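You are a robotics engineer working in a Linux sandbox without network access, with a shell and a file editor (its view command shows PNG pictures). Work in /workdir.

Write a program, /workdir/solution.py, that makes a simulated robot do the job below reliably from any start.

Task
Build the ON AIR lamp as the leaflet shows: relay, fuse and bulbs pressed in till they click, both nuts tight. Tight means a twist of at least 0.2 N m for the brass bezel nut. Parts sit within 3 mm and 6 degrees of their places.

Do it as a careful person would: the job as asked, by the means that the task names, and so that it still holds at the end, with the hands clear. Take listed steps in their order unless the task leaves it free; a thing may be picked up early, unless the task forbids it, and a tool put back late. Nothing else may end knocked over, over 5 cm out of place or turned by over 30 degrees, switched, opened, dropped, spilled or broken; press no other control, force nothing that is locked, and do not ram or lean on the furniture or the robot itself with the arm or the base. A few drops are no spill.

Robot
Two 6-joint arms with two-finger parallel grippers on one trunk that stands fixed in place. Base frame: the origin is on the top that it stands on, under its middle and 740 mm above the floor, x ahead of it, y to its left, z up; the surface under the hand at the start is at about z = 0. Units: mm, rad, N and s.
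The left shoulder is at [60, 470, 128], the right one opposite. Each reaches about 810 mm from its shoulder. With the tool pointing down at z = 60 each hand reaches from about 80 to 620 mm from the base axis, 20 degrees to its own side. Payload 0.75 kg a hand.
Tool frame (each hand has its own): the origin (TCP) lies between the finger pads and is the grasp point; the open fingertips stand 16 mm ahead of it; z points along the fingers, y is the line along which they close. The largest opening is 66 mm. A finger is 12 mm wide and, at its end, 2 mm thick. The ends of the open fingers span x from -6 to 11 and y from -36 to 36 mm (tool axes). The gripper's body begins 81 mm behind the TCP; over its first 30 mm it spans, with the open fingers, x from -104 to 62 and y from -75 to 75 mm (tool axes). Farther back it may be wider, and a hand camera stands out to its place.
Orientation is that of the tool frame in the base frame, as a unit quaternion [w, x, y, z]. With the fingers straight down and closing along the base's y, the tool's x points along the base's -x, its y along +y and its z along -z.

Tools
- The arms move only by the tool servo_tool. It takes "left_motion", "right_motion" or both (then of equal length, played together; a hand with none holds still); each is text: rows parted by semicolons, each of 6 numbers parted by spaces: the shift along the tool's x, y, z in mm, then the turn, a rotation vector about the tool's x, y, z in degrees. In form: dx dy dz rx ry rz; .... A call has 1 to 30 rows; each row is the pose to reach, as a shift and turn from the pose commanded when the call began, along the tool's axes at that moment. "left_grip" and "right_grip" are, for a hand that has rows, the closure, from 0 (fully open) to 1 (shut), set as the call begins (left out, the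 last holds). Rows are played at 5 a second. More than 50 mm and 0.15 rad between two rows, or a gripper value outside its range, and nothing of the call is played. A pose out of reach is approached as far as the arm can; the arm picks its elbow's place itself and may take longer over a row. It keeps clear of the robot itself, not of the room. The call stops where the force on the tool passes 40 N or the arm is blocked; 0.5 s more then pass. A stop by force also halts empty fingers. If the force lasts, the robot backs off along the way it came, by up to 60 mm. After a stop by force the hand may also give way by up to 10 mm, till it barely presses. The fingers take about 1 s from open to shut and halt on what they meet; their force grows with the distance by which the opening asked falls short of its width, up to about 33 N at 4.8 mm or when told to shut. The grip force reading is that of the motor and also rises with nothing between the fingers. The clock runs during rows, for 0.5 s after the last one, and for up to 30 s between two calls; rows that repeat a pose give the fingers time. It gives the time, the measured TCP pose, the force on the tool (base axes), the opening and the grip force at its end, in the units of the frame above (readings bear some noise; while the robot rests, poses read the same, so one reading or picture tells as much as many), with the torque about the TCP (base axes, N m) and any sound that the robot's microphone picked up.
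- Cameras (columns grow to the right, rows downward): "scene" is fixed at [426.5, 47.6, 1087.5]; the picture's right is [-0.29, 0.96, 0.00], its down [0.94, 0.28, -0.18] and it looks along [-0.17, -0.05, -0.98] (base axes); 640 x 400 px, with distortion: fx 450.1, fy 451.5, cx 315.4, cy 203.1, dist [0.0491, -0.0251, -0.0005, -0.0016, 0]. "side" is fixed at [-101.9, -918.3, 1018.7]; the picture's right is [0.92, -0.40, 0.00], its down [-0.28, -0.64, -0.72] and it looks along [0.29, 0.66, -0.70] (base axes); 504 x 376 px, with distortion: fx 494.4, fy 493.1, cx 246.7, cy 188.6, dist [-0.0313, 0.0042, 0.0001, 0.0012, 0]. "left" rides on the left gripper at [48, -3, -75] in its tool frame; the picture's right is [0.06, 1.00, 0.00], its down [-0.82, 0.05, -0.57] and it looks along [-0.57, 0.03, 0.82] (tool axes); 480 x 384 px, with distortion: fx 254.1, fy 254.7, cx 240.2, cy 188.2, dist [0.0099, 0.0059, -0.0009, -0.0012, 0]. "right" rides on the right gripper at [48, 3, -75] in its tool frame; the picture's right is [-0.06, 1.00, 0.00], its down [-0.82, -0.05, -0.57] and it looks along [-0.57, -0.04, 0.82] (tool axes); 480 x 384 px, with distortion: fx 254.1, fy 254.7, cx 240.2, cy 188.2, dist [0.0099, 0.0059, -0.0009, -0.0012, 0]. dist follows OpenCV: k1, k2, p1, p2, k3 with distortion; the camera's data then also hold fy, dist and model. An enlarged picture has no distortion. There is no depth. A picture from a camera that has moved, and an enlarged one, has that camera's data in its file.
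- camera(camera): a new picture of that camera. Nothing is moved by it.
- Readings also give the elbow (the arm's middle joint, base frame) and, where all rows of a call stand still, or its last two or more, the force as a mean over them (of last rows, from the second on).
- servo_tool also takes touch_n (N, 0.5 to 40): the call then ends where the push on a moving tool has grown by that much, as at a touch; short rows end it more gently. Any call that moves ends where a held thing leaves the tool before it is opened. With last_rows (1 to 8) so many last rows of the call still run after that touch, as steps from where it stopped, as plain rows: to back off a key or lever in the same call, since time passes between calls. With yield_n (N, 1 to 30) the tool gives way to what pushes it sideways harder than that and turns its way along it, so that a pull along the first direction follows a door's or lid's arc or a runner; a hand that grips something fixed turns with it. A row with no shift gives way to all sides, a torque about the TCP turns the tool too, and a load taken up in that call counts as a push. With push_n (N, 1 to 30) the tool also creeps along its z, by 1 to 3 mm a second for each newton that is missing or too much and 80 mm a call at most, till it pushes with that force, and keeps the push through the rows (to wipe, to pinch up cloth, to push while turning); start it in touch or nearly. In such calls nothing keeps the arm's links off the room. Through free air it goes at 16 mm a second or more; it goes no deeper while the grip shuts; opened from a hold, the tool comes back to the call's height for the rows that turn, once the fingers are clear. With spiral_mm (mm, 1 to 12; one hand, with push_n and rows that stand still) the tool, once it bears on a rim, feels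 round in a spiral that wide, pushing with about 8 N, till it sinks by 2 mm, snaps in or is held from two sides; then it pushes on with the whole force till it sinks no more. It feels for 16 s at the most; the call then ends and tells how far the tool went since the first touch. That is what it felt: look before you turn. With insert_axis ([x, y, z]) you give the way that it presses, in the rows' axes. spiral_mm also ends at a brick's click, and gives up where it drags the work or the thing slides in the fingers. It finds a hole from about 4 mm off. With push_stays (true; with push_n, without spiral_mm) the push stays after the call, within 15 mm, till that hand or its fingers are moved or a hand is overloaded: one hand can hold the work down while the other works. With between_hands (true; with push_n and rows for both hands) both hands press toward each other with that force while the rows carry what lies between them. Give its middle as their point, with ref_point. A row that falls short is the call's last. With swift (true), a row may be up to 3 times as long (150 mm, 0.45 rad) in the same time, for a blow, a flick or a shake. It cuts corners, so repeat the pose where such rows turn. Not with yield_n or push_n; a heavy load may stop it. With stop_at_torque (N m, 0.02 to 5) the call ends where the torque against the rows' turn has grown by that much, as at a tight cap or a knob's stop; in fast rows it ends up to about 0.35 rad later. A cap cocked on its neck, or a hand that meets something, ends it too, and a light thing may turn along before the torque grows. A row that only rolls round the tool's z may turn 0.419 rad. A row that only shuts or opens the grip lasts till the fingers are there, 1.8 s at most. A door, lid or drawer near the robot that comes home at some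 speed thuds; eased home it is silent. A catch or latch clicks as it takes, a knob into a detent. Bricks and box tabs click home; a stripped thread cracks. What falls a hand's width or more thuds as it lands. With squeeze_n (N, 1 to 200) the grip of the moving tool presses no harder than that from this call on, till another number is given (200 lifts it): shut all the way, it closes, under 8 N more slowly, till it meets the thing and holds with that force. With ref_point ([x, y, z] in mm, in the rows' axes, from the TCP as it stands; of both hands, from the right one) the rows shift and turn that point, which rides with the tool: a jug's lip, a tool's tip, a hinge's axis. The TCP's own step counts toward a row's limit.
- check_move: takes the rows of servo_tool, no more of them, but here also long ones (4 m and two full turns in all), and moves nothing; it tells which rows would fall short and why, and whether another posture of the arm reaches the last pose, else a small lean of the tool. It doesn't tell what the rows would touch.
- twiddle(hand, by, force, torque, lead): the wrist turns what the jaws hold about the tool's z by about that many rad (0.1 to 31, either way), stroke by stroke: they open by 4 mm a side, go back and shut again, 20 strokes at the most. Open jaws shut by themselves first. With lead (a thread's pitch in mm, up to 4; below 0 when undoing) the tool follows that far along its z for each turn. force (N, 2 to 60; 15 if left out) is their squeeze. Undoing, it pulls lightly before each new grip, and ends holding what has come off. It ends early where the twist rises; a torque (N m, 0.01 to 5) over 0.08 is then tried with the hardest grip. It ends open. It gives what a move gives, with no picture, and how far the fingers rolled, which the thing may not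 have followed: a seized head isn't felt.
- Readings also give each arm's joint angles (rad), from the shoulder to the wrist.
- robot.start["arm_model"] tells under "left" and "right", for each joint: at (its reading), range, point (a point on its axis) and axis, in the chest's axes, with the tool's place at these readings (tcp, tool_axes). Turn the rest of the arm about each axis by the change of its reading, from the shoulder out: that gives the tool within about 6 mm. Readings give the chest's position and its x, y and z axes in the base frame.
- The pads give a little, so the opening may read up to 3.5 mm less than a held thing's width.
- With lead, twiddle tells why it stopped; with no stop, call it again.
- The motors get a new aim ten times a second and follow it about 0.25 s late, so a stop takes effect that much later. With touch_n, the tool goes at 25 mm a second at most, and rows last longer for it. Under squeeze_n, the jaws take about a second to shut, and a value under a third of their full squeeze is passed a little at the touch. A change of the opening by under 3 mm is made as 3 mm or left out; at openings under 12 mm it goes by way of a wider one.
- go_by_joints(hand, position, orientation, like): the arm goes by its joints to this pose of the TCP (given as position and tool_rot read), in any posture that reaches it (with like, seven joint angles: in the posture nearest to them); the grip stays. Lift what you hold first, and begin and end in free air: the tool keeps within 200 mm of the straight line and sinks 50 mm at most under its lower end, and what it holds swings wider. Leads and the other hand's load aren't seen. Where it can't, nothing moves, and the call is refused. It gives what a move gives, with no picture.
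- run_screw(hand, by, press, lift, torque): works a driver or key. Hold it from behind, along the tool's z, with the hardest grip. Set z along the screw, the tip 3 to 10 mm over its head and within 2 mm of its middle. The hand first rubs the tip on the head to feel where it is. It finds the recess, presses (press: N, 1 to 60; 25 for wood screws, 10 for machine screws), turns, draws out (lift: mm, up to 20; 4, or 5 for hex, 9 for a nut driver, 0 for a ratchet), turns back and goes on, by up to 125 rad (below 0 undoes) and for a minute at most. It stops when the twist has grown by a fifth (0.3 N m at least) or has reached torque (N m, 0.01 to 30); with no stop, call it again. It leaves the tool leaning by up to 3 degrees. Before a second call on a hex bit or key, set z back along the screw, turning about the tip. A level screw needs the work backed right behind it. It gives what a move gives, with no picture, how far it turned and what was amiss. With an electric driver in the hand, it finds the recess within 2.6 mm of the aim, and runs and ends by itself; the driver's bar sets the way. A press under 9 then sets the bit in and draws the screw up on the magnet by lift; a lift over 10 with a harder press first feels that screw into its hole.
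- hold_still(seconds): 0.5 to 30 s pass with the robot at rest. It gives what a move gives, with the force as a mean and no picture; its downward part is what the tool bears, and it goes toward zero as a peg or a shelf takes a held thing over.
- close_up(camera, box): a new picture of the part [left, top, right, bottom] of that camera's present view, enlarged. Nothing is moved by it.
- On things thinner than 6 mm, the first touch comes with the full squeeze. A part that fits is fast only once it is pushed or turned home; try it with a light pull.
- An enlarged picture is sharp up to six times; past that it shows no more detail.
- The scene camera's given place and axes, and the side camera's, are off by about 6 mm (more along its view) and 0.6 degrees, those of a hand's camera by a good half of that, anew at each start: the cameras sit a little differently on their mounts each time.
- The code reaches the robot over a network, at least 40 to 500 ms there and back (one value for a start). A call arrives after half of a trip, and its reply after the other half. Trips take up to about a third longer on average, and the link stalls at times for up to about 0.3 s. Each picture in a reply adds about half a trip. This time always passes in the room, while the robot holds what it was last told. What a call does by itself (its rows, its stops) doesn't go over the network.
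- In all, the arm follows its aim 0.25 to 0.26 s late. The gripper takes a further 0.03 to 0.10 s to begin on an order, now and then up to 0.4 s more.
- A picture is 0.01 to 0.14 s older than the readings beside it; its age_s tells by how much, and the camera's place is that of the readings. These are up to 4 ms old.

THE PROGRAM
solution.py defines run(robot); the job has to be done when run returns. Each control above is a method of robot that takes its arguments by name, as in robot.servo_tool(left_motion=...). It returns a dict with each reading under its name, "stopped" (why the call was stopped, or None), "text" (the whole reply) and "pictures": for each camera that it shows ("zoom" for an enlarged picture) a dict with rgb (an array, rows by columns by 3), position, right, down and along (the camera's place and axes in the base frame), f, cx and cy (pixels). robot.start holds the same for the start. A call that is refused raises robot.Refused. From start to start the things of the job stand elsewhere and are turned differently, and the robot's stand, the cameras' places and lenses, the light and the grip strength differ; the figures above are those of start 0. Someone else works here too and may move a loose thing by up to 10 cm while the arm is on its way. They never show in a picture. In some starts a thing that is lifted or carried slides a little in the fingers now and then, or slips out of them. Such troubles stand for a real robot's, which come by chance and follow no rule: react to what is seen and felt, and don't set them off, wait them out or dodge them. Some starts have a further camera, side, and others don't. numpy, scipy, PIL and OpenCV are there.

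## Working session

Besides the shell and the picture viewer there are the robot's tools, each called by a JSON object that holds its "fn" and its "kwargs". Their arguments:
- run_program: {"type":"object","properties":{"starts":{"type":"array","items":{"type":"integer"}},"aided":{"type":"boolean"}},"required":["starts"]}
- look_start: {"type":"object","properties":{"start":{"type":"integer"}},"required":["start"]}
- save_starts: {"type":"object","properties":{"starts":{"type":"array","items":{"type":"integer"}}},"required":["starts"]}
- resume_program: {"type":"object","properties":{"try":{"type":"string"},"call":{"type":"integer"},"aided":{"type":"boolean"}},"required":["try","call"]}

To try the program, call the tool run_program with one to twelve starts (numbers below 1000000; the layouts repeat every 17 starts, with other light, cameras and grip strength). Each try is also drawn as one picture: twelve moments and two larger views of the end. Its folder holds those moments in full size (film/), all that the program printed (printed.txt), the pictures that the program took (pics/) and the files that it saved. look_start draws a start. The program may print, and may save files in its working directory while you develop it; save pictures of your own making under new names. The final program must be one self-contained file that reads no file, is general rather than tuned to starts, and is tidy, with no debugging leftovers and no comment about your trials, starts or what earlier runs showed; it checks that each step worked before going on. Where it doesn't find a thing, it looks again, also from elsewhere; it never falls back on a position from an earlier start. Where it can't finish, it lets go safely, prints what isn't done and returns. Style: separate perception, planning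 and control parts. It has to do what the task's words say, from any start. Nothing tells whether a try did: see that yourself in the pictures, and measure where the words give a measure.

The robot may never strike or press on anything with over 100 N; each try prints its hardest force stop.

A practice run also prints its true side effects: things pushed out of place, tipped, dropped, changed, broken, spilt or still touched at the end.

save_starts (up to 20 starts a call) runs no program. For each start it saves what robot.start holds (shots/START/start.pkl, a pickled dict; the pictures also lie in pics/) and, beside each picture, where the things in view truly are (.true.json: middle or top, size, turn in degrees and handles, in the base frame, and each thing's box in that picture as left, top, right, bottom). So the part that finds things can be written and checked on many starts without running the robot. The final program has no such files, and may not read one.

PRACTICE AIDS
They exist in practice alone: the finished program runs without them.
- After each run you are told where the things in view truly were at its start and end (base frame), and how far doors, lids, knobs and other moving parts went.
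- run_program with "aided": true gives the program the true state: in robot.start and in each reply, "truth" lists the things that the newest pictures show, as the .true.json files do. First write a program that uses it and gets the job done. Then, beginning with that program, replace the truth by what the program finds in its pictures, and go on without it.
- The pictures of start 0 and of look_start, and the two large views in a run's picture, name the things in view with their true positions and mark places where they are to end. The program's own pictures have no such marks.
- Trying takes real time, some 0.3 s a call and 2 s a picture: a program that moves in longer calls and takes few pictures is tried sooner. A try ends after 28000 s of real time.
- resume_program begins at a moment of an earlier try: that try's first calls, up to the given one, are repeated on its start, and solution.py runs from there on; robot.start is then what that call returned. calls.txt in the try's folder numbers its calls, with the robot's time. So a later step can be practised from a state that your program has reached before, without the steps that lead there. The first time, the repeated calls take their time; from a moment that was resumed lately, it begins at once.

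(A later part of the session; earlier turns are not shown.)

```bash
cd /workdir; cat src/c_kit.py
```

```text
# ======================================================================================
# The kit. The world frame lies on the table under the middle of the lamp's base: x points
# away from the reader of the letters, y along the lamp toward the O, z up.
# ======================================================================================

MAT_TOP, BASE_TOP, STUD_TOP, HOLDER_TOP = 10.0, 26.0, 92.0, 24.0
MAT_CENTRE, MAT_HALF = (85.0, 0.0), (160.0, 400.0)
STUDS = (158.0, -158.0)
CELLS = (120.0, 72.0, 24.0, -24.0, -72.0, -120.0)
LETTER_CELLS = {"O": 120.0, "N": 72.0, "A": -24.0, "I": -72.0, "R": -120.0}
RELAY_SOCKET, FUSE_SOCKET = (12.0, 24.0), (-14.0, 24.0)
HOLDERS = [(185.0, side * y) for side in (1, -1) for y in (260.0, 310.0, 360.0)]
RELAY_HOLDER = (120.0, 235.0)
RAILS = ((203.0, 96.0), (203.0, -96.0))


def make_board():
    """Everything that is fixed: the mat, the lamp's base with its studs, the holders and the rails."""
    board = Shape().mark(rectangle(*MAT_HALF, MAT_TOP, MAT_CENTRE)).box(40, 175, MAT_TOP, BASE_TOP)
    for y in LETTER_CELLS.values():
        board.mark(ring(8.1, BASE_TOP + 0.1, (0, y))).mark(ring(4.95, BASE_TOP + 0.1, (0, y)))
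    board.mark(ring(4.5, BASE_TOP, FUSE_SOCKET)).mark(rectangle(5.2, 7.2, BASE_TOP, RELAY_SOCKET))
    for y in STUDS:
        board.lathe([(2.8, BASE_TOP), (2.9, STUD_TOP - 1), (2.0, STUD_TOP)], (0, y), sides=12)
    for centre in HOLDERS:
        board.box(17, 17, MAT_TOP, HOLDER_TOP, centre).mark(ring(5.6, HOLDER_TOP, centre))
    board.box(17, 17, MAT_TOP, HOLDER_TOP, RELAY_HOLDER)
    for centre in RAILS:
        board.solid(np.vstack([rectangle(35, 4, z, centre) for z in (MAT_TOP, MAT_TOP + 8)]))
    return board


def make_grid():
    grid = Shape().box(29, 146, 0, 40)
    for y in CELLS:
        grid.mark(rectangle(25, 22, 40, (0, y)))
    for y in STUDS:
        grid.box(14, 12, 0, 43, (0, y)).mark(ring(3.65, 43, (0, y)))
    return grid


def make_bezel():
    bezel = Shape().box(29, 172, 0, 8)
    for y in LETTER_CELLS.values():
        bezel.mark(rectangle(22.4, 20.4, 8, (0, y)))
    for y in STUDS:
        bezel.mark(ring(3.7, 8, (0, y)))
    return bezel


# The letters as strokes through (up, right) points on the lens's face.
STROKES = {
    "O": [[(13, -3.9), (13, 3.9), (7.8, 9.1), (-7.8, 9.1), (-13, 3.9), (-13, -3.9), (-7.8, -9.1), (7.8, -9.1),
           (13, -3.9)]],
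    "N": [[(-13, -9.1), (13, -9.1), (-13, 9.1), (13, 9.1)]],
    "A": [[(-12.6, -10.2), (13, 0), (-12.6, 10.2)], [(-4.7, -6), (-4.7, 6)]],
    "I": [[(13, 0), (-13, 0)]],
    "R": [[(-13, -7.7), (13, -7.7), (13, 3.9), (9.1, 8.6), (3.4, 8.6), (-0.4, 3.9), (-0.4, -7.7)],
          [(-0.4, 1.5), (-13, 9.1)]]}
FACE_SCALE, FACE_HALF = 10, 17
FLANGE_BOTTOM, FLANGE_TOP, LENS_TOP = 7.0, 9.4, 21.0


def letter_mask(letter):
    """The letter as a picture; rows run along the lens's x, columns along its y."""
    mask = np.zeros((2 * FACE_HALF * FACE_SCALE + 1,) * 2, np.uint8)
    for stroke in STROKES[letter]:
        points = np.array(stroke, float) * (1, -1)
            along = unit(b - a)
            across = 2.35 * along[::-1] * (1, -1)
            a, b = a - 2.1 * along, b + 2.1 * along
            corners = (np.array([a + across, b + across, b - across, a - across]) + FACE_HALF) * FACE_SCALE
            cv2.fillConvexPoly(mask, np.round(corners[:, ::-1]).astype(np.int32), 1)
    return mask


def make_lens(letter=None):
    lens = Shape().box(24, 21, 0, FLANGE_BOTTOM).box(27.5, 23.5, FLANGE_BOTTOM, FLANGE_TOP)
    lens.box(20.8, 18.8, FLANGE_TOP, LENS_TOP)
    if letter:
        for contour in cv2.findContours(letter_mask(letter), cv2.RETR_LIST, cv2.CHAIN_APPROX_NONE)[0]:
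            outline = cv2.approxPolyDP(contour, 5, True)[:, 0, ::-1] / FACE_SCALE - FACE_HALF
            lens.mark(np.c_[outline, np.full(len(outline), LENS_TOP + 0.4)])
    return lens


def make_bulb():
    bulb = Shape().lathe([(4.6, 0), (4.6, 8)]).lathe([(7, 8), (7, 16)])
    return bulb.lathe([(7, 16), (9.05, 21.1), (9.05, 31), (7.3, 35.5), (3.6, 38.1), (0.5, 38.7)])


def make_fuse():
    return Shape().lathe([(3.5, 0), (4.25, 0.8), (4.25, 8.7)]).lathe([(7.05, 8.7), (7.05, 27.7), (6, 28.8)])


def make_relay():
    return Shape().rounded(4.7, 6.9, 0, 10, 0.8).rounded(8.5, 11, 9, 35, 1.2)


def make_nut():
    return Shape().lathe([(8, 0), (8, 4)]).lathe([(12.6, 4), (12.6, 13)]).mark(ring(3.25, 13))


class Kind:
    """A kind of part. Its frame lies at the end that goes in first, with z up when it is fitted."""

    def __init__(self, name, shape, count, middle, colours=(), rests=(), period=360.0):
        """middle is the height of its body's middle; rests are (turn, that middle's height, odds) as it may lie."""
        self.name, self.shape, self.count, self.middle = name, shape, count, middle
        self.colours, self.rests, self.period = colours, rests, period


BOARD = Kind("board", make_board(), 1, 20.0)
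GRID = Kind("grid", make_grid(), 1, 20.0, period=180.0)
BEZEL = Kind("bezel", make_bezel(), 1, 4.0)
BULB = Kind("bulb", make_bulb(), 5, 26.5, ("white",), [(turn(y=90), 9, 1), (turn(), 28, 0.85)], 0.0)
FUSE = Kind("fuse", make_fuse(), 1, 19.0, ("orange",),
            [(turn(y=90), 7, 1), (turn(), 19, 0.85), (turn(y=180), 10, 0.85)], 0.0)
RELAY = Kind("relay", make_relay(), 1, 22.0, ("blue",),
             [(turn(y=90), 8.5, 1), (turn(x=90), 11, 1), (turn(), 22, 0.85), (turn(y=180), 13, 0.9)], 180.0)
NUT = Kind("nut", make_nut(), 2, 8.5, ("brass", "white"),
           [(turn(), 8.5, 1), (turn(y=180), 4.5, 0.95), (turn(y=80), 11, 0.9), (turn(y=40), 8, 0.9)], 0.0)
LENS = Kind("lens", make_lens(), 5, 15.0, ("red",), [(turn(), 15, 1)], 180.0)
LETTERED = {letter: make_lens(letter) for letter in STROKES}
LETTER_MASKS = {letter: letter_mask(letter) for letter in STROKES}


def seat_of(part, y=None):
    """Where a part belongs; y tells which socket or stud."""
    return {RELAY: lambda: shift(*RELAY_SOCKET, BASE_TOP - 9), FUSE: lambda: shift(*FUSE_SOCKET, BASE_TOP - 8.7),
            BULB: lambda: shift(0, y, BASE_TOP - 8), GRID: lambda: shift(0, 0, BASE_TOP),
            LENS: lambda: shift(0, LETTER_CELLS[part.letter], BASE_TOP + 40 - FLANGE_BOTTOM),
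            BEZEL: lambda: shift(0, 0, BASE_TOP + 43), NUT: lambda: shift(0, y, BASE_TOP + 51)}[part.kind]()


def ground(point):
    """The height of the table, the mat or the lamp's base under a point."""
    if abs(point[0]) < 40 and abs(point[1]) < 175:
        return BASE_TOP
    return MAT_TOP if (np.abs(np.asarray(point[:2]) - MAT_CENTRE) < MAT_HALF).all() else 0.0
```

```bash
cd /workdir; cat src/d_find.py
```

```text
# ======================================================================================
# Perception, part 2: finding the board and the parts.
# ======================================================================================

class Thing:
    """One part, or the board, at a pose in the world."""

    def __init__(self, kind, T, letter=None):
        self.kind, self.T, self.letter, self.fitted = kind, T, letter, False

    def __str__(self):
        return f"{self.kind.name} {self.letter}" if self.letter else self.kind.name

    @property
    def shape(self):
        return LETTERED[self.letter] if self.letter else self.kind.shape

    @property
    def middle(self):
        return self.T[:3, 3] + self.kind.middle * self.T[:3, 2]

    def at(self, T):
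        return Thing(self.kind, T, self.letter)


def entries(view, camera, things, screens=()):
    """The layout for fit_edges of some things in one view; they hide each other, and screens hide them."""
    to_camera = inverse(camera)
    placed = [(thing.shape, to_camera @ thing.T) for thing in list(things) + list(screens)]
    return [(view, shape, T, placed[:k] + placed[k + 1:]) for k, (shape, T) in enumerate(placed[:len(things)])]


def find_board(view, things):
    """The world's pose in the robot's base frame, roughly, from a whole picture of the fixed camera."""
    maps, best = view.edge_maps(1.0), (-1.0, None)
    middle = view.on_level([view.size / 2], MAT_TOP)[0]
    for yaw in range(-12, 13, 2):
        guess = shift(300, np.clip(middle[1], -80, 80)) @ turn(z=yaw) @ shift(-40, 0, 0)
        for reach in (80, 8):
            traces = [Trace(*entry, spacing=3) for entry in entries(view, inverse(guess) @ view.given, things)]
            slide, score = best_slide(traces, maps, reach, 2 if reach > 8 else 1)
            pixel = view.project(guess[:3, 3] + 20 * UP)
            guess = shift(*(view.on_level(pixel + slide, 20) - view.on_level(pixel, 20))[0]) @ guess
        best = max(best, (score, guess), key=lambda pair: pair[0])
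    return best[1]


def fit_camera(views, camera, things, screens, spread, reaches, pivot=None):
    """The camera's pose that lays these things on the pictures' edges, and the fit."""
    pivot = camera if pivot is None else shift(*pivot)

    def placed(x):
        return moved(pivot, x) @ inverse(pivot) @ camera
    fit = fit_edges(lambda x: [entry for view in views for entry in entries(view, placed(x), things, screens)],
                    spread, reaches, spacing=6)
    return placed(fit.x), fit


def locate_hand_camera(view, doubt, things, screens):
    """Fits the pose of a hand's camera, starting from view.T, which is that far off (mm, degrees)."""
    reach, camera = 3 * np.hypot(doubt[0] / 200, np.radians(doubt[1])) * view.focal[0], view.T
    spread = np.repeat([2 * doubt[0] + 1, 2 * doubt[1] + 0.3], 3)
    if reach < 5:
        return fit_camera([view], camera, things, screens(camera), spread, (5, 3, 2, 2))
    maps, starts = view.edge_maps(2.0), []
    for roll in np.arange(-2, 3) * doubt[1] if doubt[1] > 0.7 else [0]:
        rolled = camera @ turn(z=roll)
        traces = [Trace(*entry, spacing=6) for entry in entries(view, rolled, things, screens(rolled))]
        slide, score = best_slide(traces, maps, min(reach, 60), 2)
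        starts.append((score, rolled @ turn(*np.degrees([slide[1], -slide[0]] / view.focal), 0)))
    starts.sort(key=lambda pair: -pair[0])
    return max((fit_camera([view], start, things, screens(start), spread, (12, 9, 7, 5, 4, 3, 2, 2))
                for _, start in starts[:2]), key=lambda found: found[1].support)


def tile_boxes(view, points, zoom):
    """Boxes of the picture whose enlargements together show these points."""
    pixels, size = view.project(points), view.size / zoom
    pixels, boxes = pixels[view.contains(pixels, 2)], []
    while len(pixels):
        corner = pixels[pixels[:, 1].argmin()]
        options = [np.clip(corner - size * (share, 0.08), 0, view.size - size) for share in np.arange(0.08, 1, 0.12)]
        covers = [(np.abs(pixels - option - size / 2) < size * 0.44).all(1) | (pixels == corner).all(1)
                  for option in options]
        best = int(np.argmax([cover.sum() for cover in covers]))
        boxes.append(np.r_[options[best], options[best] + size])
        pixels = pixels[~covers[best]]
    return boxes


def zoom_box(view, points, margin=1.3, most=6.0):
    """The box of the picture that holds these points."""
    pixels = view.project(points)
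    low, high = pixels.min(0), pixels.max(0)
    size = view.size * np.clip(margin * ((high - low) / view.size).max(), 1 / most, 1)
    corner = np.clip((low + high - size) / 2, 0, view.size - size)
    return np.r_[corner, corner + size]


class Plan:
    """The table seen from straight above, pieced together from views; one pixel is one millimetre."""

    def __init__(self, views, low, high, z=18.0):
        self.views, self.low, self.z = views, np.array(low, float), z
        grid = np.stack(np.meshgrid(np.arange(low[0], high[0]), np.arange(low[1], high[1]), [z], indexing="ij"), -1)
        points, shape = grid.reshape(-1, 3), grid.shape[:2]
        self.rgb, self.source = np.zeros(shape + (3,), np.uint8), np.full(shape, -1)
        inset = np.zeros(shape)
        for k, view in enumerate(views):
            pixels = view.project(points).reshape(shape + (2,))
            depth = np.minimum(pixels, view.size - 1 - pixels).min(-1)
            better = depth > inset
            self.rgb[better] = view.sample(pixels, view.rgb)[better]
            self.source[better], inset[better] = k, depth[better]
        self.level = float(np.median(self.rgb[self.source >= 0][:, 1])) if (self.source >= 0).any() else 1.0

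    def spots(self, kind):
        """Places that have a kind's colour, the likeliest first, each with the view that shows it."""
        found = []
        for colour in kind.colours:
            mask = cv2.morphologyEx(coloured(self.rgb, colour, self.level).astype(np.uint8), cv2.MORPH_CLOSE,
                                    np.ones((1, 1) if colour == "white" else (4, 4), np.uint8))
            if kind in (NUT, LENS):
                mask = without_holes(mask, 900 if kind is LENS else 90)
            depth = cv2.GaussianBlur(cv2.distanceTransform(mask, cv2.DIST_L2, 5), (0, 0), 1.5)
            least, most = {LENS: (10, 60), NUT: (2.2 if colour == "brass" else 9, 14)}.get(kind, (3.5, 1e4))
            merit = depth if colour != "white" else depth / 20
            if kind is BULB:
                bright = np.sqrt(self.rgb.min(2).astype(np.float32))
                merit = cv2.GaussianBlur(bright, (0, 0), 4) - 0.5 * cv2.GaussianBlur(bright, (0, 0), 12)
            peaks = (merit >= cv2.dilate(merit, np.ones((15, 15)))) & (depth > least) & (depth < most)
            found += [(merit[i, j], np.r_[self.low + (i, j), self.z], self.views[self.source[i, j]])
                      for i, j in np.argwhere(peaks)]
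        return [spot[1:] for spot in sorted(found, key=lambda spot: -spot[0])]


def without_holes(mask, largest):
    count, labels, stats, _ = cv2.connectedComponentsWithStats(1 - mask, connectivity=4)
    return mask | (stats[:, cv2.CC_STAT_AREA] < largest)[labels].astype(np.uint8)


def coloured(rgb, colour, level):
    """Which pixels have this colour; level is the brightness of the ground in that picture."""
    r, g, b = np.moveaxis(rgb.astype(np.float32) + 3, -1, 0)
    return {"red": lambda: (r > 2.1 * g) & (r > 2.0 * b) & (g < 1.45 * b),
            "orange": lambda: ((r > 1.22 * g) | (r > 250)) & (g > 1.3 * b) & (g < 2.7 * b) & (r > 1.7 * b),
            "brass": lambda: (r > 0.9 * g) & (r < 1.65 * g) & (g > 1.4 * b),
            "blue": lambda: (b > 1.6 * r) & (b > 1.3 * g),
            "white": lambda: np.minimum(np.minimum(r, g), 1.1 * b) > min(1.5 * level, 215)}[colour]()


def colour_share(thing, view, screens=()):
    """How much of a part's body shows its colour in this view."""
    corners = thing.shape.corners[-1]
    middle = corners.mean(0)
    inside = np.vstack([middle + share * (corners - middle) for share in (0.5, 0.65, 0.8)])
    points = apply(thing.T, inside)
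    pixels = view.project(points)
    keep = view.contains(pixels)
    for screen in screens:
        to_screen = inverse(screen.T)
        keep &= ~screen.shape.hides(apply(to_screen, view.T[:3, 3]), apply(to_screen, points))
    if keep.sum() < 4:
        return 0.0
    rgb = view.sample(pixels[keep][None], view.rgb)[0]
    return float(np.any([coloured(rgb, colour, view.level) for colour in thing.kind.colours], 0).mean())


def near(things, point, distance=70.0):
    """The things that may reach to within about this distance of a point."""
    return [thing for thing in things
            if thing.shape.clearance(apply(inverse(thing.T), [point]))[0] < distance]


def fit_thing(thing, views, screens, doubt, slide=False, axes=np.eye(3)):
    """The part as the views show it. doubt is how far off it may be: mm, mm in height and degrees,
    or six such figures along and about the given axes."""
    doubt = np.array(doubt if len(doubt) == 6 else [doubt[0], *doubt, doubt[2], doubt[2]], float)
    pivot = thing.T @ shift(z=thing.kind.middle)
    distance = np.linalg.norm(pivot[:3, 3] - views[0].T[:3, 3])
    scale = views[0].focal[0] / distance

    def placed(x):
        return thing.at(moved(pivot, np.r_[axes @ x[:3], axes @ x[3:]]) @ shift(z=-thing.kind.middle))

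    def layout(x):
        return [entries(view, view.T, [placed(x)], view.screens + screens)[0] for view in views]
    start = np.zeros(6)
    if slide:
        view = views[0]
        offset, _ = best_slide([Trace(*layout(start)[0])], view.edge_maps(min(0.7 * scale, 2.5)),
                               2 * doubt[0] * scale, 1 + (scale > 2))
        start[:3] = (view.T[:3, 3] + distance * view.rays(view.project(pivot[:3, 3]) + offset)[0] - pivot[:3, 3]) @ axes
    last = max(2.0, 0.7 * scale)
    reaches = np.geomspace(max(min(doubt[0] + 0.12 * doubt[4], 4.0) * scale, 1.5 * last), last, 6)
    fit = fit_edges(layout, doubt, reaches, start, max(2.5, scale))
    return placed(fit.x), fit


def read_letter(lens, view):
    """The lens with its letter, turned so that the letter's top points along its x; and how well that matches."""
    steps = np.arange(-FACE_HALF, FACE_HALF + 0.1, 1.0)
    face = np.stack(np.meshgrid(steps, steps, [LENS_TOP], indexing="ij"), -1).reshape(-1, 3)
    options = []
    for quarter in range(4):
        T = lens.T @ turn(z=90 * quarter)
        white = view.sample(view.project(apply(T, face))[None], view.rgb)[0][:, 1].astype(float)
        for letter, mask in LETTER_MASKS.items():
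            print_ = cv2.blur(mask.astype(np.float32), (25, 25))[::FACE_SCALE, ::FACE_SCALE].ravel()
            options.append((float(np.corrcoef(white + 1e-6 * print_, print_)[0, 1]), Thing(LENS, T, letter)))
    match, lens = max(options, key=lambda option: option[0])
    return lens, match


def rest_poses(kind, point):
    """How a part may lie near a point: (turn, height of its middle, how likely)."""
    rests = [(rest, ground(point) + height, odds) for rest, height, odds in kind.rests]
    slopes = [np.eye(4)]
    outward = np.asarray(point[:2]) - MAT_CENTRE
    for k in np.flatnonzero(np.abs(np.abs(outward) - MAT_HALF) < 25):
        slopes.append(turn(*np.cross(UP, np.eye(3)[k]) * np.sign(outward[k]) * (14 if kind is LENS else 25)))
    for slope, (rest, height, odds) in itertools.product(slopes, rests):
        if slope is not slopes[0]:
            height += MAT_TOP / 2 - ground(point)
        upright = abs(rest[2, 2]) > 0.99
        yaws = np.arange(0, max(kind.period, 1) if upright else 360, 12.0)
        yield [slope @ turn(z=yaw) @ rest for yaw in yaws], height, odds


def judge(thing, fit, view, screens):
    """How well a fitted part agrees with a view, from 0 to 1."""
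    if any(other.shape.clearance(apply(inverse(other.T), [thing.middle]))[0] < 2 for other in screens):
        return 0.0
    share = colour_share(thing, view, view.screens + screens) if thing.kind.colours else 1.0
    return fit.support * min(share / (0.35 if thing.kind is LENS else 0.75), 1) * fit.count / (fit.count + 8)


def recognise(kind, point, view, others):
    """The part of this kind that best explains a coloured spot, and a score from 0 to 1."""
    screens, ray = near(others, point), view.project(point)
    scale = view.focal[0] / np.linalg.norm(point - view.T[:3, 3])
    maps, best = view.edge_maps(min(0.9 * scale, 2.5)), (None, 0.0)
    for turns, height, odds in rest_poses(kind, point):
        middle, options = view.on_level(ray, height)[0], []
        for T in turns:
            thing = Thing(kind, shift(*middle) @ T @ shift(z=-kind.middle))
            trace = Trace(*entries(view, view.T, [thing], view.screens)[0], spacing=max(2.5, scale))
            if len(trace) > 10:
                slide, score = best_slide([trace], maps, (9 if kind is LENS else 6) * scale, 1 + (scale > 2))
                options.append((score, thing.at(shift(*(view.on_level(ray + slide, height)[0] - middle)) @ thing.T)))
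        peaks = [option for k, option in enumerate(options)
                 if option[0] >= max(options[k - 1][0], options[(k + 1) % len(options)][0])]
        for _, start in sorted(peaks, key=lambda option: -option[0])[:4]:
            thing, fit = fit_thing(start, [view], screens, (2.0, 2.5, 12.0))
            match = 1.0
            if kind is LENS:
                thing, match = read_letter(thing, view)
                thing, fit = fit_thing(thing, [view], screens, (1.5, 2.5, 8.0))
                thing, match = read_letter(thing, view)
            score = judge(thing, fit, view, screens) * min(match / 0.8, 1) * odds
            if score > best[1]:
                best = (thing, score)
    return best


def find_parts(plan, known, wanted, least=0.5):
    """The loose parts in a plan; wanted gives for each kind how many are missing among the known things."""
    found = []
    for kind in (LENS, RELAY, FUSE, NUT, BULB):
        options, tried = [], []
        for point, view in plan.spots(kind):
            if sum(score > least + 0.12 for _, score in options) >= wanted[kind] or len(tried) > 24:
                break
            taken = [thing for thing in known + found + [thing for thing, score in options if score > least]
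                     if thing.kind is not BOARD]
            if any(np.linalg.norm(point - other) < 6 for other in tried) or any(
                    thing.shape.hides(apply(inverse(thing.T), view.T[:3, 3]),
                                      apply(inverse(thing.T), view.on_level(view.project(point), -5)))[0]
                    for thing in taken):
                continue
            tried.append(point)
            options.append(recognise(kind, point, view, known + found))
            if DEBUG: print("   spot", kind.name, point.round(), round(options[-1][1], 2))  # DEV
        chosen = []
        for thing, score in sorted(options, key=lambda option: -option[1]):
            if score > least and len(chosen) < wanted[kind] and not any(
                    np.linalg.norm(thing.middle - other.middle) < 12 or thing.letter and thing.letter == other.letter
                    for other in chosen + found + [other for other in known if other.kind.colours]):
                thing.score = score  # DEV
                chosen.append(thing)
        found += chosen
    return found


def find_frame(thing, whole, tiles, screens):
    """The grid or the bezel, looked for where it was and then all around; and the fit's support."""
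    def refined(start):
        shown = [view for view in tiles if view.contains(view.project(apply(start.T, start.shape.corners[0]))).any()]
        return fit_thing(start, shown or [whole], screens, (4.0, 4.0, 2.0))
    found, fit = refined(thing)
    if fit.support < 0.8:
        maps, starts = whole.edge_maps(1.0), []
        scale = whole.focal[0] / np.linalg.norm(thing.middle - whole.T[:3, 3])
        for yaw in np.arange(-45, 46, 1.5):
            start = thing.at(shift(*thing.T[:3, 3]) @ turn(z=heading(thing.T[:3, 0]) + yaw))
            slide, score = best_slide([Trace(*entries(whole, whole.T, [start])[0], spacing=3)], maps, 130 * scale, 1)
            pixel, z = whole.project(start.middle), start.middle[2]
            starts.append((score, start.at(shift(*(whole.on_level(pixel + slide, z)[0] - start.middle)) @ start.T)))
        starts = [start for _, start in sorted(starts, key=lambda pair: -pair[0])[:3]]
        starts += [start.at(start.T @ turn(z=180)) for start in starts if start.kind.period > 180]
        found, fit = max([(found, fit)] + [refined(start) for start in starts], key=lambda pair: pair[1].support)
    return found, fit.support
DEBUG = False  # DEV
```

```bash
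cd /workdir; cat src/e_arm.py src/f_motion.py
```

```text
# ======================================================================================
# Control, part 1: kinematics and calibration of one arm.
# ======================================================================================

JOINTS = [0, 1, 3, 4, 5, 6]


def about_y(a):
    c, s = np.cos(a), np.sin(a)
    return np.array([[c, 0, s], [0, 1, 0], [-s, 0, c]])


def about_z(a):
    c, s = np.cos(a), np.sin(a)
    return np.array([[c, -s, 0], [s, c, 0], [0, 0, 1]])


class Chain:
    """The nominal arm in the robot's base frame; joint angles are in radians."""

    def __init__(self, model, chest):
        points, at = np.array(model["point"])[JOINTS], np.array(model["at"])[JOINTS]
        self.shoulder = points[1] + chest
        self.sense = np.sign(model["axis"][0][2])
        self.limits = np.array(model["range"])[JOINTS]
        upper = points[2] - points[1]
        self.lengths = [np.linalg.norm(v) for v in (upper, points[4] - points[2], model["tcp"] - points[4])]
        self.crank = np.arctan2(upper @ about_z(self.sense * at[0])[:, 0], upper[2]) - at[1]

    def links(self, q):
        """The tool's pose, a point on each joint's axis, and the axes."""
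        plane = about_z(self.sense * q[0])
        forearm = plane @ about_y(q[1] + q[2])
        rolled = forearm @ about_z(self.sense * q[3])
        tool = rolled @ about_y(q[4]) @ about_z(self.sense * q[5])
        elbow = self.shoulder + self.lengths[0] * (plane @ about_y(q[1] + self.crank))[:, 2]
        wrist = elbow + self.lengths[1] * forearm[:, 2]
        axes = [self.sense * UP, plane[:, 1], plane[:, 1], self.sense * forearm[:, 2], rolled[:, 1],
                self.sense * tool[:, 2]]
        points = [self.shoulder, self.shoulder, elbow, wrist, wrist, wrist]
        return pose(wrist + self.lengths[2] * tool[:, 2], tool), np.array(points), np.array(axes)

    def forward(self, q):
        return self.links(q)[0]

    def jacobian(self, q):
        tool, points, axes = self.links(q)
        return np.vstack([np.cross(axes, tool[:3, 3] - points).T, axes.T])

    def solve(self, T):
        """Joint angles, with the elbow up and the wrist bent down, or None if T is too far."""
        reach = T[:3, 3] - self.lengths[2] * T[:3, 2] - self.shoulder
        a, b, c = self.lengths[0], self.lengths[1], np.linalg.norm(reach)
        if not abs(a - b) + 1 < c < a + b - 0.1:
            return None
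        swing, slope = np.arctan2(reach[1], reach[0]), np.arccos(reach[2] / c)
        upper = slope - np.arccos((a * a + c * c - b * b) / (2 * a * c))
        fore = slope + np.arccos((b * b + c * c - a * a) / (2 * b * c))
        rest = (about_z(swing) @ about_y(fore)).T @ T[:3, :3]
        return np.array([self.sense * swing, upper - self.crank, fore - upper + self.crank,
                         self.sense * np.arctan2(rest[1, 2], rest[0, 2]), np.arccos(np.clip(rest[2, 2], -1, 1)),
                         self.sense * np.arctan2(rest[2, 1], -rest[2, 0])])

    def weight_torques(self, q):
        """Rough torque (N m) of the arm's own weight on each joint."""
        tool, points, axes = self.links(q)
        middles = ((points[1] + points[2]) / 2, (points[2] + points[3]) / 2, (points[3] + tool[:3, 3]) / 2)
        torques = np.zeros(6)
        for middle, kilograms, last in zip(middles, (0.8, 1.0, 0.7), (2, 3, 5)):
            lever = middle - points[:last]
            torques[:last] += kilograms * 9.81e-3 * (lever[:, 0] * axes[:last, 1] - lever[:, 1] * axes[:last, 0])
        return torques


class Calibration:
    """Where the hand and its camera truly are in the world, given the joint readings.

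    Unknowns: the place of the arm's foot (6), the joints' zero offsets (6), their give under the
    arm's weight (6) and the seat of the camera on the hand (6).
    """

    SPREAD = np.r_[15, 15, 8, 0.5, 0.5, 1.0, 1.0, 0.7, 1.0, 2.5, 2.0, 4.0,
                   0.01, 0.1, 0.2, 0.3, 0.3, 0.01, 4, 4, 4, 0.4, 0.4, 0.4]

    def __init__(self, chain, base, mount):
        self.chain, self.base, self.mount = chain, base, mount
        self.x, self.covariance = np.zeros(24), np.diag(self.SPREAD ** 2)
        self.sightings, self.slopes = [], []

    def foot(self, x):
        return self.base @ shift(300, 0, 0) @ from_vector(x[:6]) @ shift(-300, 0, 0)

    def slack(self, q, x):
        return np.radians(x[6:12] + x[12:18] * self.chain.weight_torques(q))

    def seat(self, x=None):
        """The camera's pose in the tool frame."""
        return moved(self.mount, (self.x if x is None else x)[18:])

    def tool(self, q, x=None):
        x = self.x if x is None else x
        return self.foot(x) @ self.chain.forward(q + self.slack(q, x))

    def camera(self, q, x=None):
        return self.tool(q, x) @ self.seat(x)

    def joints(self, T):
        """The readings at which the tool truly has this world pose, or None."""
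        q = self.chain.solve(inverse(self.foot(self.x)) @ T)
        return None if q is None else q - self.slack(q - np.radians(self.x[6:12]), self.x)

    def camera_slope(self, q, x):
        T = self.camera(q, x)
        return np.stack([difference(self.camera(q, x + d), T) for d in np.eye(24) * 0.01], 1) / 0.01

    def doubt(self, q):
        """Spread of the camera's place (mm) and of its turn (degrees) at these readings."""
        J = self.camera_slope(q, self.x)
        variance = np.diag(J @ self.covariance @ J.T)
        return np.sqrt(variance[:3].max()), np.sqrt(variance[3:].max())

    def add(self, q, T, covariance):
        """Takes in one camera pose that was measured in the world."""
        floor = np.diag(np.r_[np.full(3, 0.15), np.full(3, 0.04)] ** 2)
        self.sightings.append((q, T, np.linalg.inv(covariance + floor)))
        self.update()

    def update(self):
        kept = self.slopes if len(self.slopes) > 4 else []
        self.slopes = kept + [self.camera_slope(q, self.x) for q, _, _ in self.sightings[len(kept):]]
        for tolerance in (1e4, 100.0, 15.0, 15.0):
            matrix = np.diag(self.SPREAD ** -2.0)
            vector = -matrix @ self.x
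            for J, (q, T, information) in zip(self.slopes, self.sightings):
                error = difference(T, self.camera(q))
                weighted = J.T @ information / (1 + error @ information @ error / tolerance)
                matrix, vector = matrix + weighted @ J, vector + weighted @ error
            self.covariance = np.linalg.inv(matrix)
            self.x = self.x + self.covariance @ vector


# ======================================================================================
# Control, part 2: moving the soft arms. Each joint trails its command by a sag and by a
# friction band, so the commands lead the wanted angles by what the readings have shown.
# ======================================================================================

class Setback(Exception):
    """A step did not work; the caller looks again and tries anew."""


def quaternion(T):
    x, y, z, w = Rotation.from_matrix(T[:3, :3]).as_quat()
    return [float(w), float(x), float(y), float(z)]


def between(start, goal, share):
    return moved(start, share * difference(goal, start))


JOINT_GRAIN, JOINT_SCATTER = np.radians(0.03), np.radians(0.12)


class Trail:
    """How far each joint's command must lead it: an offset, a share of its load, and its friction."""

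    def __init__(self, chain):
        self.chain = chain
        self.terms = np.radians([[0, 0, 0.13], [0, -0.13, 0.66], [0, -0.16, 0.38],
                                 [0, -0.5, 0.1], [0, -0.3, 0.2], [0, 0, 0.17]])
        spread = np.radians([[0.03, 0, 0.05], [0.2, 0.04, 0.15], [0.15, 0.06, 0.1],
                             [0.05, 0.5, 0.05], [0.05, 0.3, 0.07], [0.05, 0, 0.07]])
        self.covariance = np.array([np.diag(row ** 2) for row in spread])

    def features(self, q, way):
        return np.stack([np.ones(6), self.chain.weight_torques(q), way * np.ones(6)], 1)

    def lead(self, q, way=0.0):
        return (self.terms * self.features(q, way)).sum(1)

    def learn(self, q, way, lead):
        for j, f in enumerate(self.features(q, way)):
            if way[j]:
                self.covariance[j, 0, 0] += np.radians(0.02) ** 2
                gain = self.covariance[j] @ f / (f @ self.covariance[j] @ f + JOINT_SCATTER ** 2)
                self.terms[j] += gain * np.clip(lead[j] - self.terms[j] @ f, -0.008, 0.008)
                self.covariance[j] -= np.outer(gain, f @ self.covariance[j])


class Arm:
    """The state of one arm: what it reads and what it was told."""

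    def __init__(self, name, start):
        self.name, self.side = name, 1 if name == "left" else -1
        self.chain = Chain(start["arm_model"][name], np.array(start["chest position"]))
        self.trail = Trail(self.chain)
        self.read(start)
        self.aim, self.aim_known = self.q + self.trail.lead(self.q), False
        mount = inverse(self.chain.forward(self.q)) @ View(start["pictures"][name]).given
        self.calibration = Calibration(self.chain, np.eye(4), mount)

    def read(self, reply):
        """Takes in a reply; the joint angles are sharpened with the finer reading of the tool's place."""
        self.all_joints = np.array(reply[self.name + "_joint angles"], float)
        q = self.all_joints[JOINTS]
        w, x, y, z = reply[self.name + "_tool_rot"]
        read = pose(reply[self.name + "_position"], Rotation.from_quat([x, y, z, w]).as_matrix())
        weights = np.r_[np.full(3, 1 / 0.12), np.full(3, 1 / np.radians(0.06))]
        error = difference(read, self.chain.forward(q))
        J = self.chain.jacobian(q) * weights[:, None]
        self.q = q + np.linalg.solve(J.T @ J + np.eye(6) / 0.0005 ** 2,
                                     J.T @ (weights * np.r_[error[:3], np.radians(error[3:])]))
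        self.width = float(reply[self.name + "_grip_width"])
        self.force = np.array(reply[self.name + "_wrist_force"], float)
        self.torque = np.array(reply[self.name + "_ft_torque"], float)

    @property
    def tool(self):
        return self.calibration.tool(self.q)

    @property
    def shoulder(self):
        return apply(self.calibration.base, self.chain.shoulder)

    def joints(self, T):
        q = self.calibration.joints(T)
        if q is None:
            raise Setback("a pose is out of reach")
        return q

    def commands(self, path):
        """The commands that draw the joints along a path of angles, and the way each turns last."""
        aims, before, way = [], self.q, np.zeros(6)
        for q in path:
            moving = np.abs(q - before) > JOINT_GRAIN
            way, before = np.where(moving, np.sign(q - before), way), np.where(moving, q, before)
            aims.append(before + self.trail.lead(before, way))
        return aims, way

    def correction(self, goal, weights, point):
        """The joint step toward a pose that turns as few joints as it can, since each adds scatter."""
        tool = self.tool
        error = difference(goal @ shift(*point), tool @ shift(*point)) * weights
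        J = np.stack([difference(self.calibration.tool(self.q + d) @ shift(*point), tool @ shift(*point))
                      for d in np.eye(6) * 1e-3], 1) * 1e3 * weights[:, None]
        best = (np.inf, None)
        for chosen in list(itertools.product((False, True), repeat=6))[1:]:
            part, step = J[:, chosen], np.zeros(6)
            step[list(chosen)] = np.linalg.solve(part.T @ part + 100 * np.eye(sum(chosen)), part.T @ error)
            cost = ((error - J @ step) ** 2).sum() + 0.25 * ((part * JOINT_SCATTER) ** 2).sum()
            best = min(best, (cost, step), key=lambda pair: pair[0])
        return best[1], np.linalg.norm(error)

    def rows(self, aims):
        to_command = inverse(self.chain.forward(self.aim))
        return ";".join(" ".join(f"{v:.3f}" for v in to_vector(to_command @ self.chain.forward(aim)))
                        for aim in aims)


class Rig:
    """Both arms and the cameras."""

    def __init__(self, robot):
        self.robot = robot
        self.arms = [Arm(name, robot.start) for name in ("left", "right")]

    def call(self, tool, **arguments):
        try:
            self.reply = getattr(self.robot, tool)(**arguments)
        except self.robot.Refused as refusal:
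            raise Setback(f"{tool} was refused: {refusal}")
        for arm in self.arms:
            arm.read(self.reply)
        dev_call(self, tool, arguments)  # DEV
        return self.reply

    def play(self, aims, grip=None, **options):
        """Sends the commands {arm: joint angles for each row}; tells whether they ran to their end."""
        count = max(len(rows) for rows in aims.values())
        aims = {arm: list(rows) + [rows[-1]] * (count - len(rows)) for arm, rows in aims.items()}
        for first in range(0, count, 30):
            arguments = dict(options)
            for arm, rows in aims.items():
                arguments[arm.name + "_motion"] = arm.rows(rows[first:first + 30])
                if grip is not None:
                    arguments[arm.name + "_grip"] = float(np.clip(1 - grip / WIDEST, 0, 1))
            stopped = self.call("servo_tool", **arguments)["stopped"]
            for arm, rows in aims.items():
                arm.aim = rows[first:first + 30][-1]
                if stopped or "push_n" in options:
                    arm.aim, arm.aim_known = arm.q, False
            if stopped:
                return False
        return True

    def follow(self, paths, free=True, **options):
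        """Draws the arms along {arm: path of joint angles}; in free air the trail is learnt from it."""
        plans = {arm: arm.commands(path) + (arm.q,) for arm, path in paths.items()}
        if not self.play({arm: plan[0] + plan[0][-1:] for arm, plan in plans.items()}, **options):
            raise Setback(f"the arm was stopped: {self.reply['stopped']}")
        for arm, (_, way, before) in plans.items():
            if np.abs(arm.q - arm.aim).max() > 0.08:
                arm.aim, arm.aim_known = arm.q, False
                raise Setback("the arm fell short of its way")
            if free and arm.aim_known:
                arm.trail.learn(arm.q, way * (way * (arm.q - before) > 3 * JOINT_GRAIN), arm.aim - arm.q)
                TRAILS.append((arm.name, arm.q, way, arm.q - before, arm.aim - arm.q))  # DEV

    def glide(self, goals, stride=20.0, **options):
        """Moves the tools along straight lines to {arm: pose}."""
        steps = {arm: difference(goal, arm.tool) for arm, goal in goals.items()}
        count = max(int(np.ceil(max(np.linalg.norm(v[:3]) / stride, np.linalg.norm(v[3:]) / 4, 1)))
                    for v in steps.values())
        self.follow({arm: [arm.joints(moved(arm.tool, v * k / count)) for k in range(1, count + 1)]
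                     for arm, v in steps.items()}, **options)

    def settle(self, goals, tolerance=0.5, point=(0, 0, 0), weights=(1, 1, 0.6, 0.4, 0.4, 0.4), tries=12):
        """Corrects the tools until a point that rides with each is where {arm: pose} has it."""
        extra = {arm: np.zeros(6) for arm in goals}
        for attempt in range(tries + 1):
            found = {arm: arm.correction(goal, np.array(weights), point) for arm, goal in goals.items()}
            left = max(error for _, error in found.values())
            steps = {arm: step for arm, (step, error) in found.items() if error > tolerance * (1 + 0.05 * attempt)}
            if not steps or attempt == tries:
                SETTLES.append((attempt, left))  # DEV
                return left
            before = {arm: arm.q for arm in steps}
            aims = {arm: arm.q + step + arm.trail.lead(arm.q, np.sign(step))
                    + extra[arm] * (extra[arm] * step > 0) for arm, step in steps.items()}
            if not self.play({arm: [aim] for arm, aim in aims.items()}):
                raise Setback(f"the arm was stopped: {self.reply['stopped']}")
            for arm, step in steps.items():
                stuck = (step != 0) & (np.abs(arm.q - before[arm]) < 0.4 * np.abs(step))
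                extra[arm] = stuck * np.clip(extra[arm] * (extra[arm] * step > 0)
                                             + np.sign(step) * 0.7 * JOINT_SCATTER, -0.008, 0.008)

    def swing(self, arm, stops, **options):
        """Turns the joints evenly from one set of angles to the next."""
        path = []
        for a, b in zip([arm.q] + stops, stops):
            tools = [arm.chain.forward(a + share * (b - a)) for share in np.linspace(0, 1, 13)]
            steps = np.array([difference(T, before) for before, T in zip(tools, tools[1:])])
            pace = max(np.linalg.norm(steps[:, :3], axis=1).max() / 32, np.linalg.norm(steps[:, 3:], axis=1).max() / 6)
            count = int(np.ceil(12 * pace * 1.2)) + 1
            ease = np.interp(np.arange(1, count + 1) / count, [0, 0.15, 0.85, 1], [0, 0.09, 0.91, 1])
            path += [a + share * (b - a) for share in ease]
        self.follow({arm: path}, **options)

    def grip(self, arm, width, **options):
        """Sets the opening while the arm stands still."""
        self.play({arm: [arm.aim] * 3}, grip=width, **options)

    def resume(self, arm):
        """In free air, gives the arm a command of which the program knows the exact pose."""
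        if not arm.aim_known:
            T = arm.chain.forward(arm.aim)
            self.call("go_by_joints", hand=arm.name, position=[float(v) for v in T[:3, 3]],
                      orientation=quaternion(T), like=[float(v) for v in arm.all_joints])
            arm.aim_known = True

    def picture(self, camera, box=None):
        if box is None:
            return self.robot.camera(camera=camera)["pictures"][camera]
        return self.robot.close_up(camera=camera, box=[int(v) for v in box])["pictures"]["zoom"]


TRAILS, SETTLES = [], []  # DEV
def dev_call(rig, tool, arguments):  # DEV
    rig.count = getattr(rig, "count", 0) + 1  # DEV
    extra = [l for l in rig.reply["text"].split("\n") if not l.startswith(("left_", "right_", "chest", "time_s", "left joints", "right joints", "stops so far"))]  # DEV
    far = [(a.name, np.degrees(a.q).round(0), np.degrees(a.aim - a.q).round(1)) for a in rig.arms if tool == "hold_still" and np.abs(a.aim - a.q).max() > 0.05]  # DEV
    if extra or far: print("   [%.0f %s] %s %s" % (rig.reply["time_s"], tool, " | ".join(extra)[:400], far or ""))  # DEV
```

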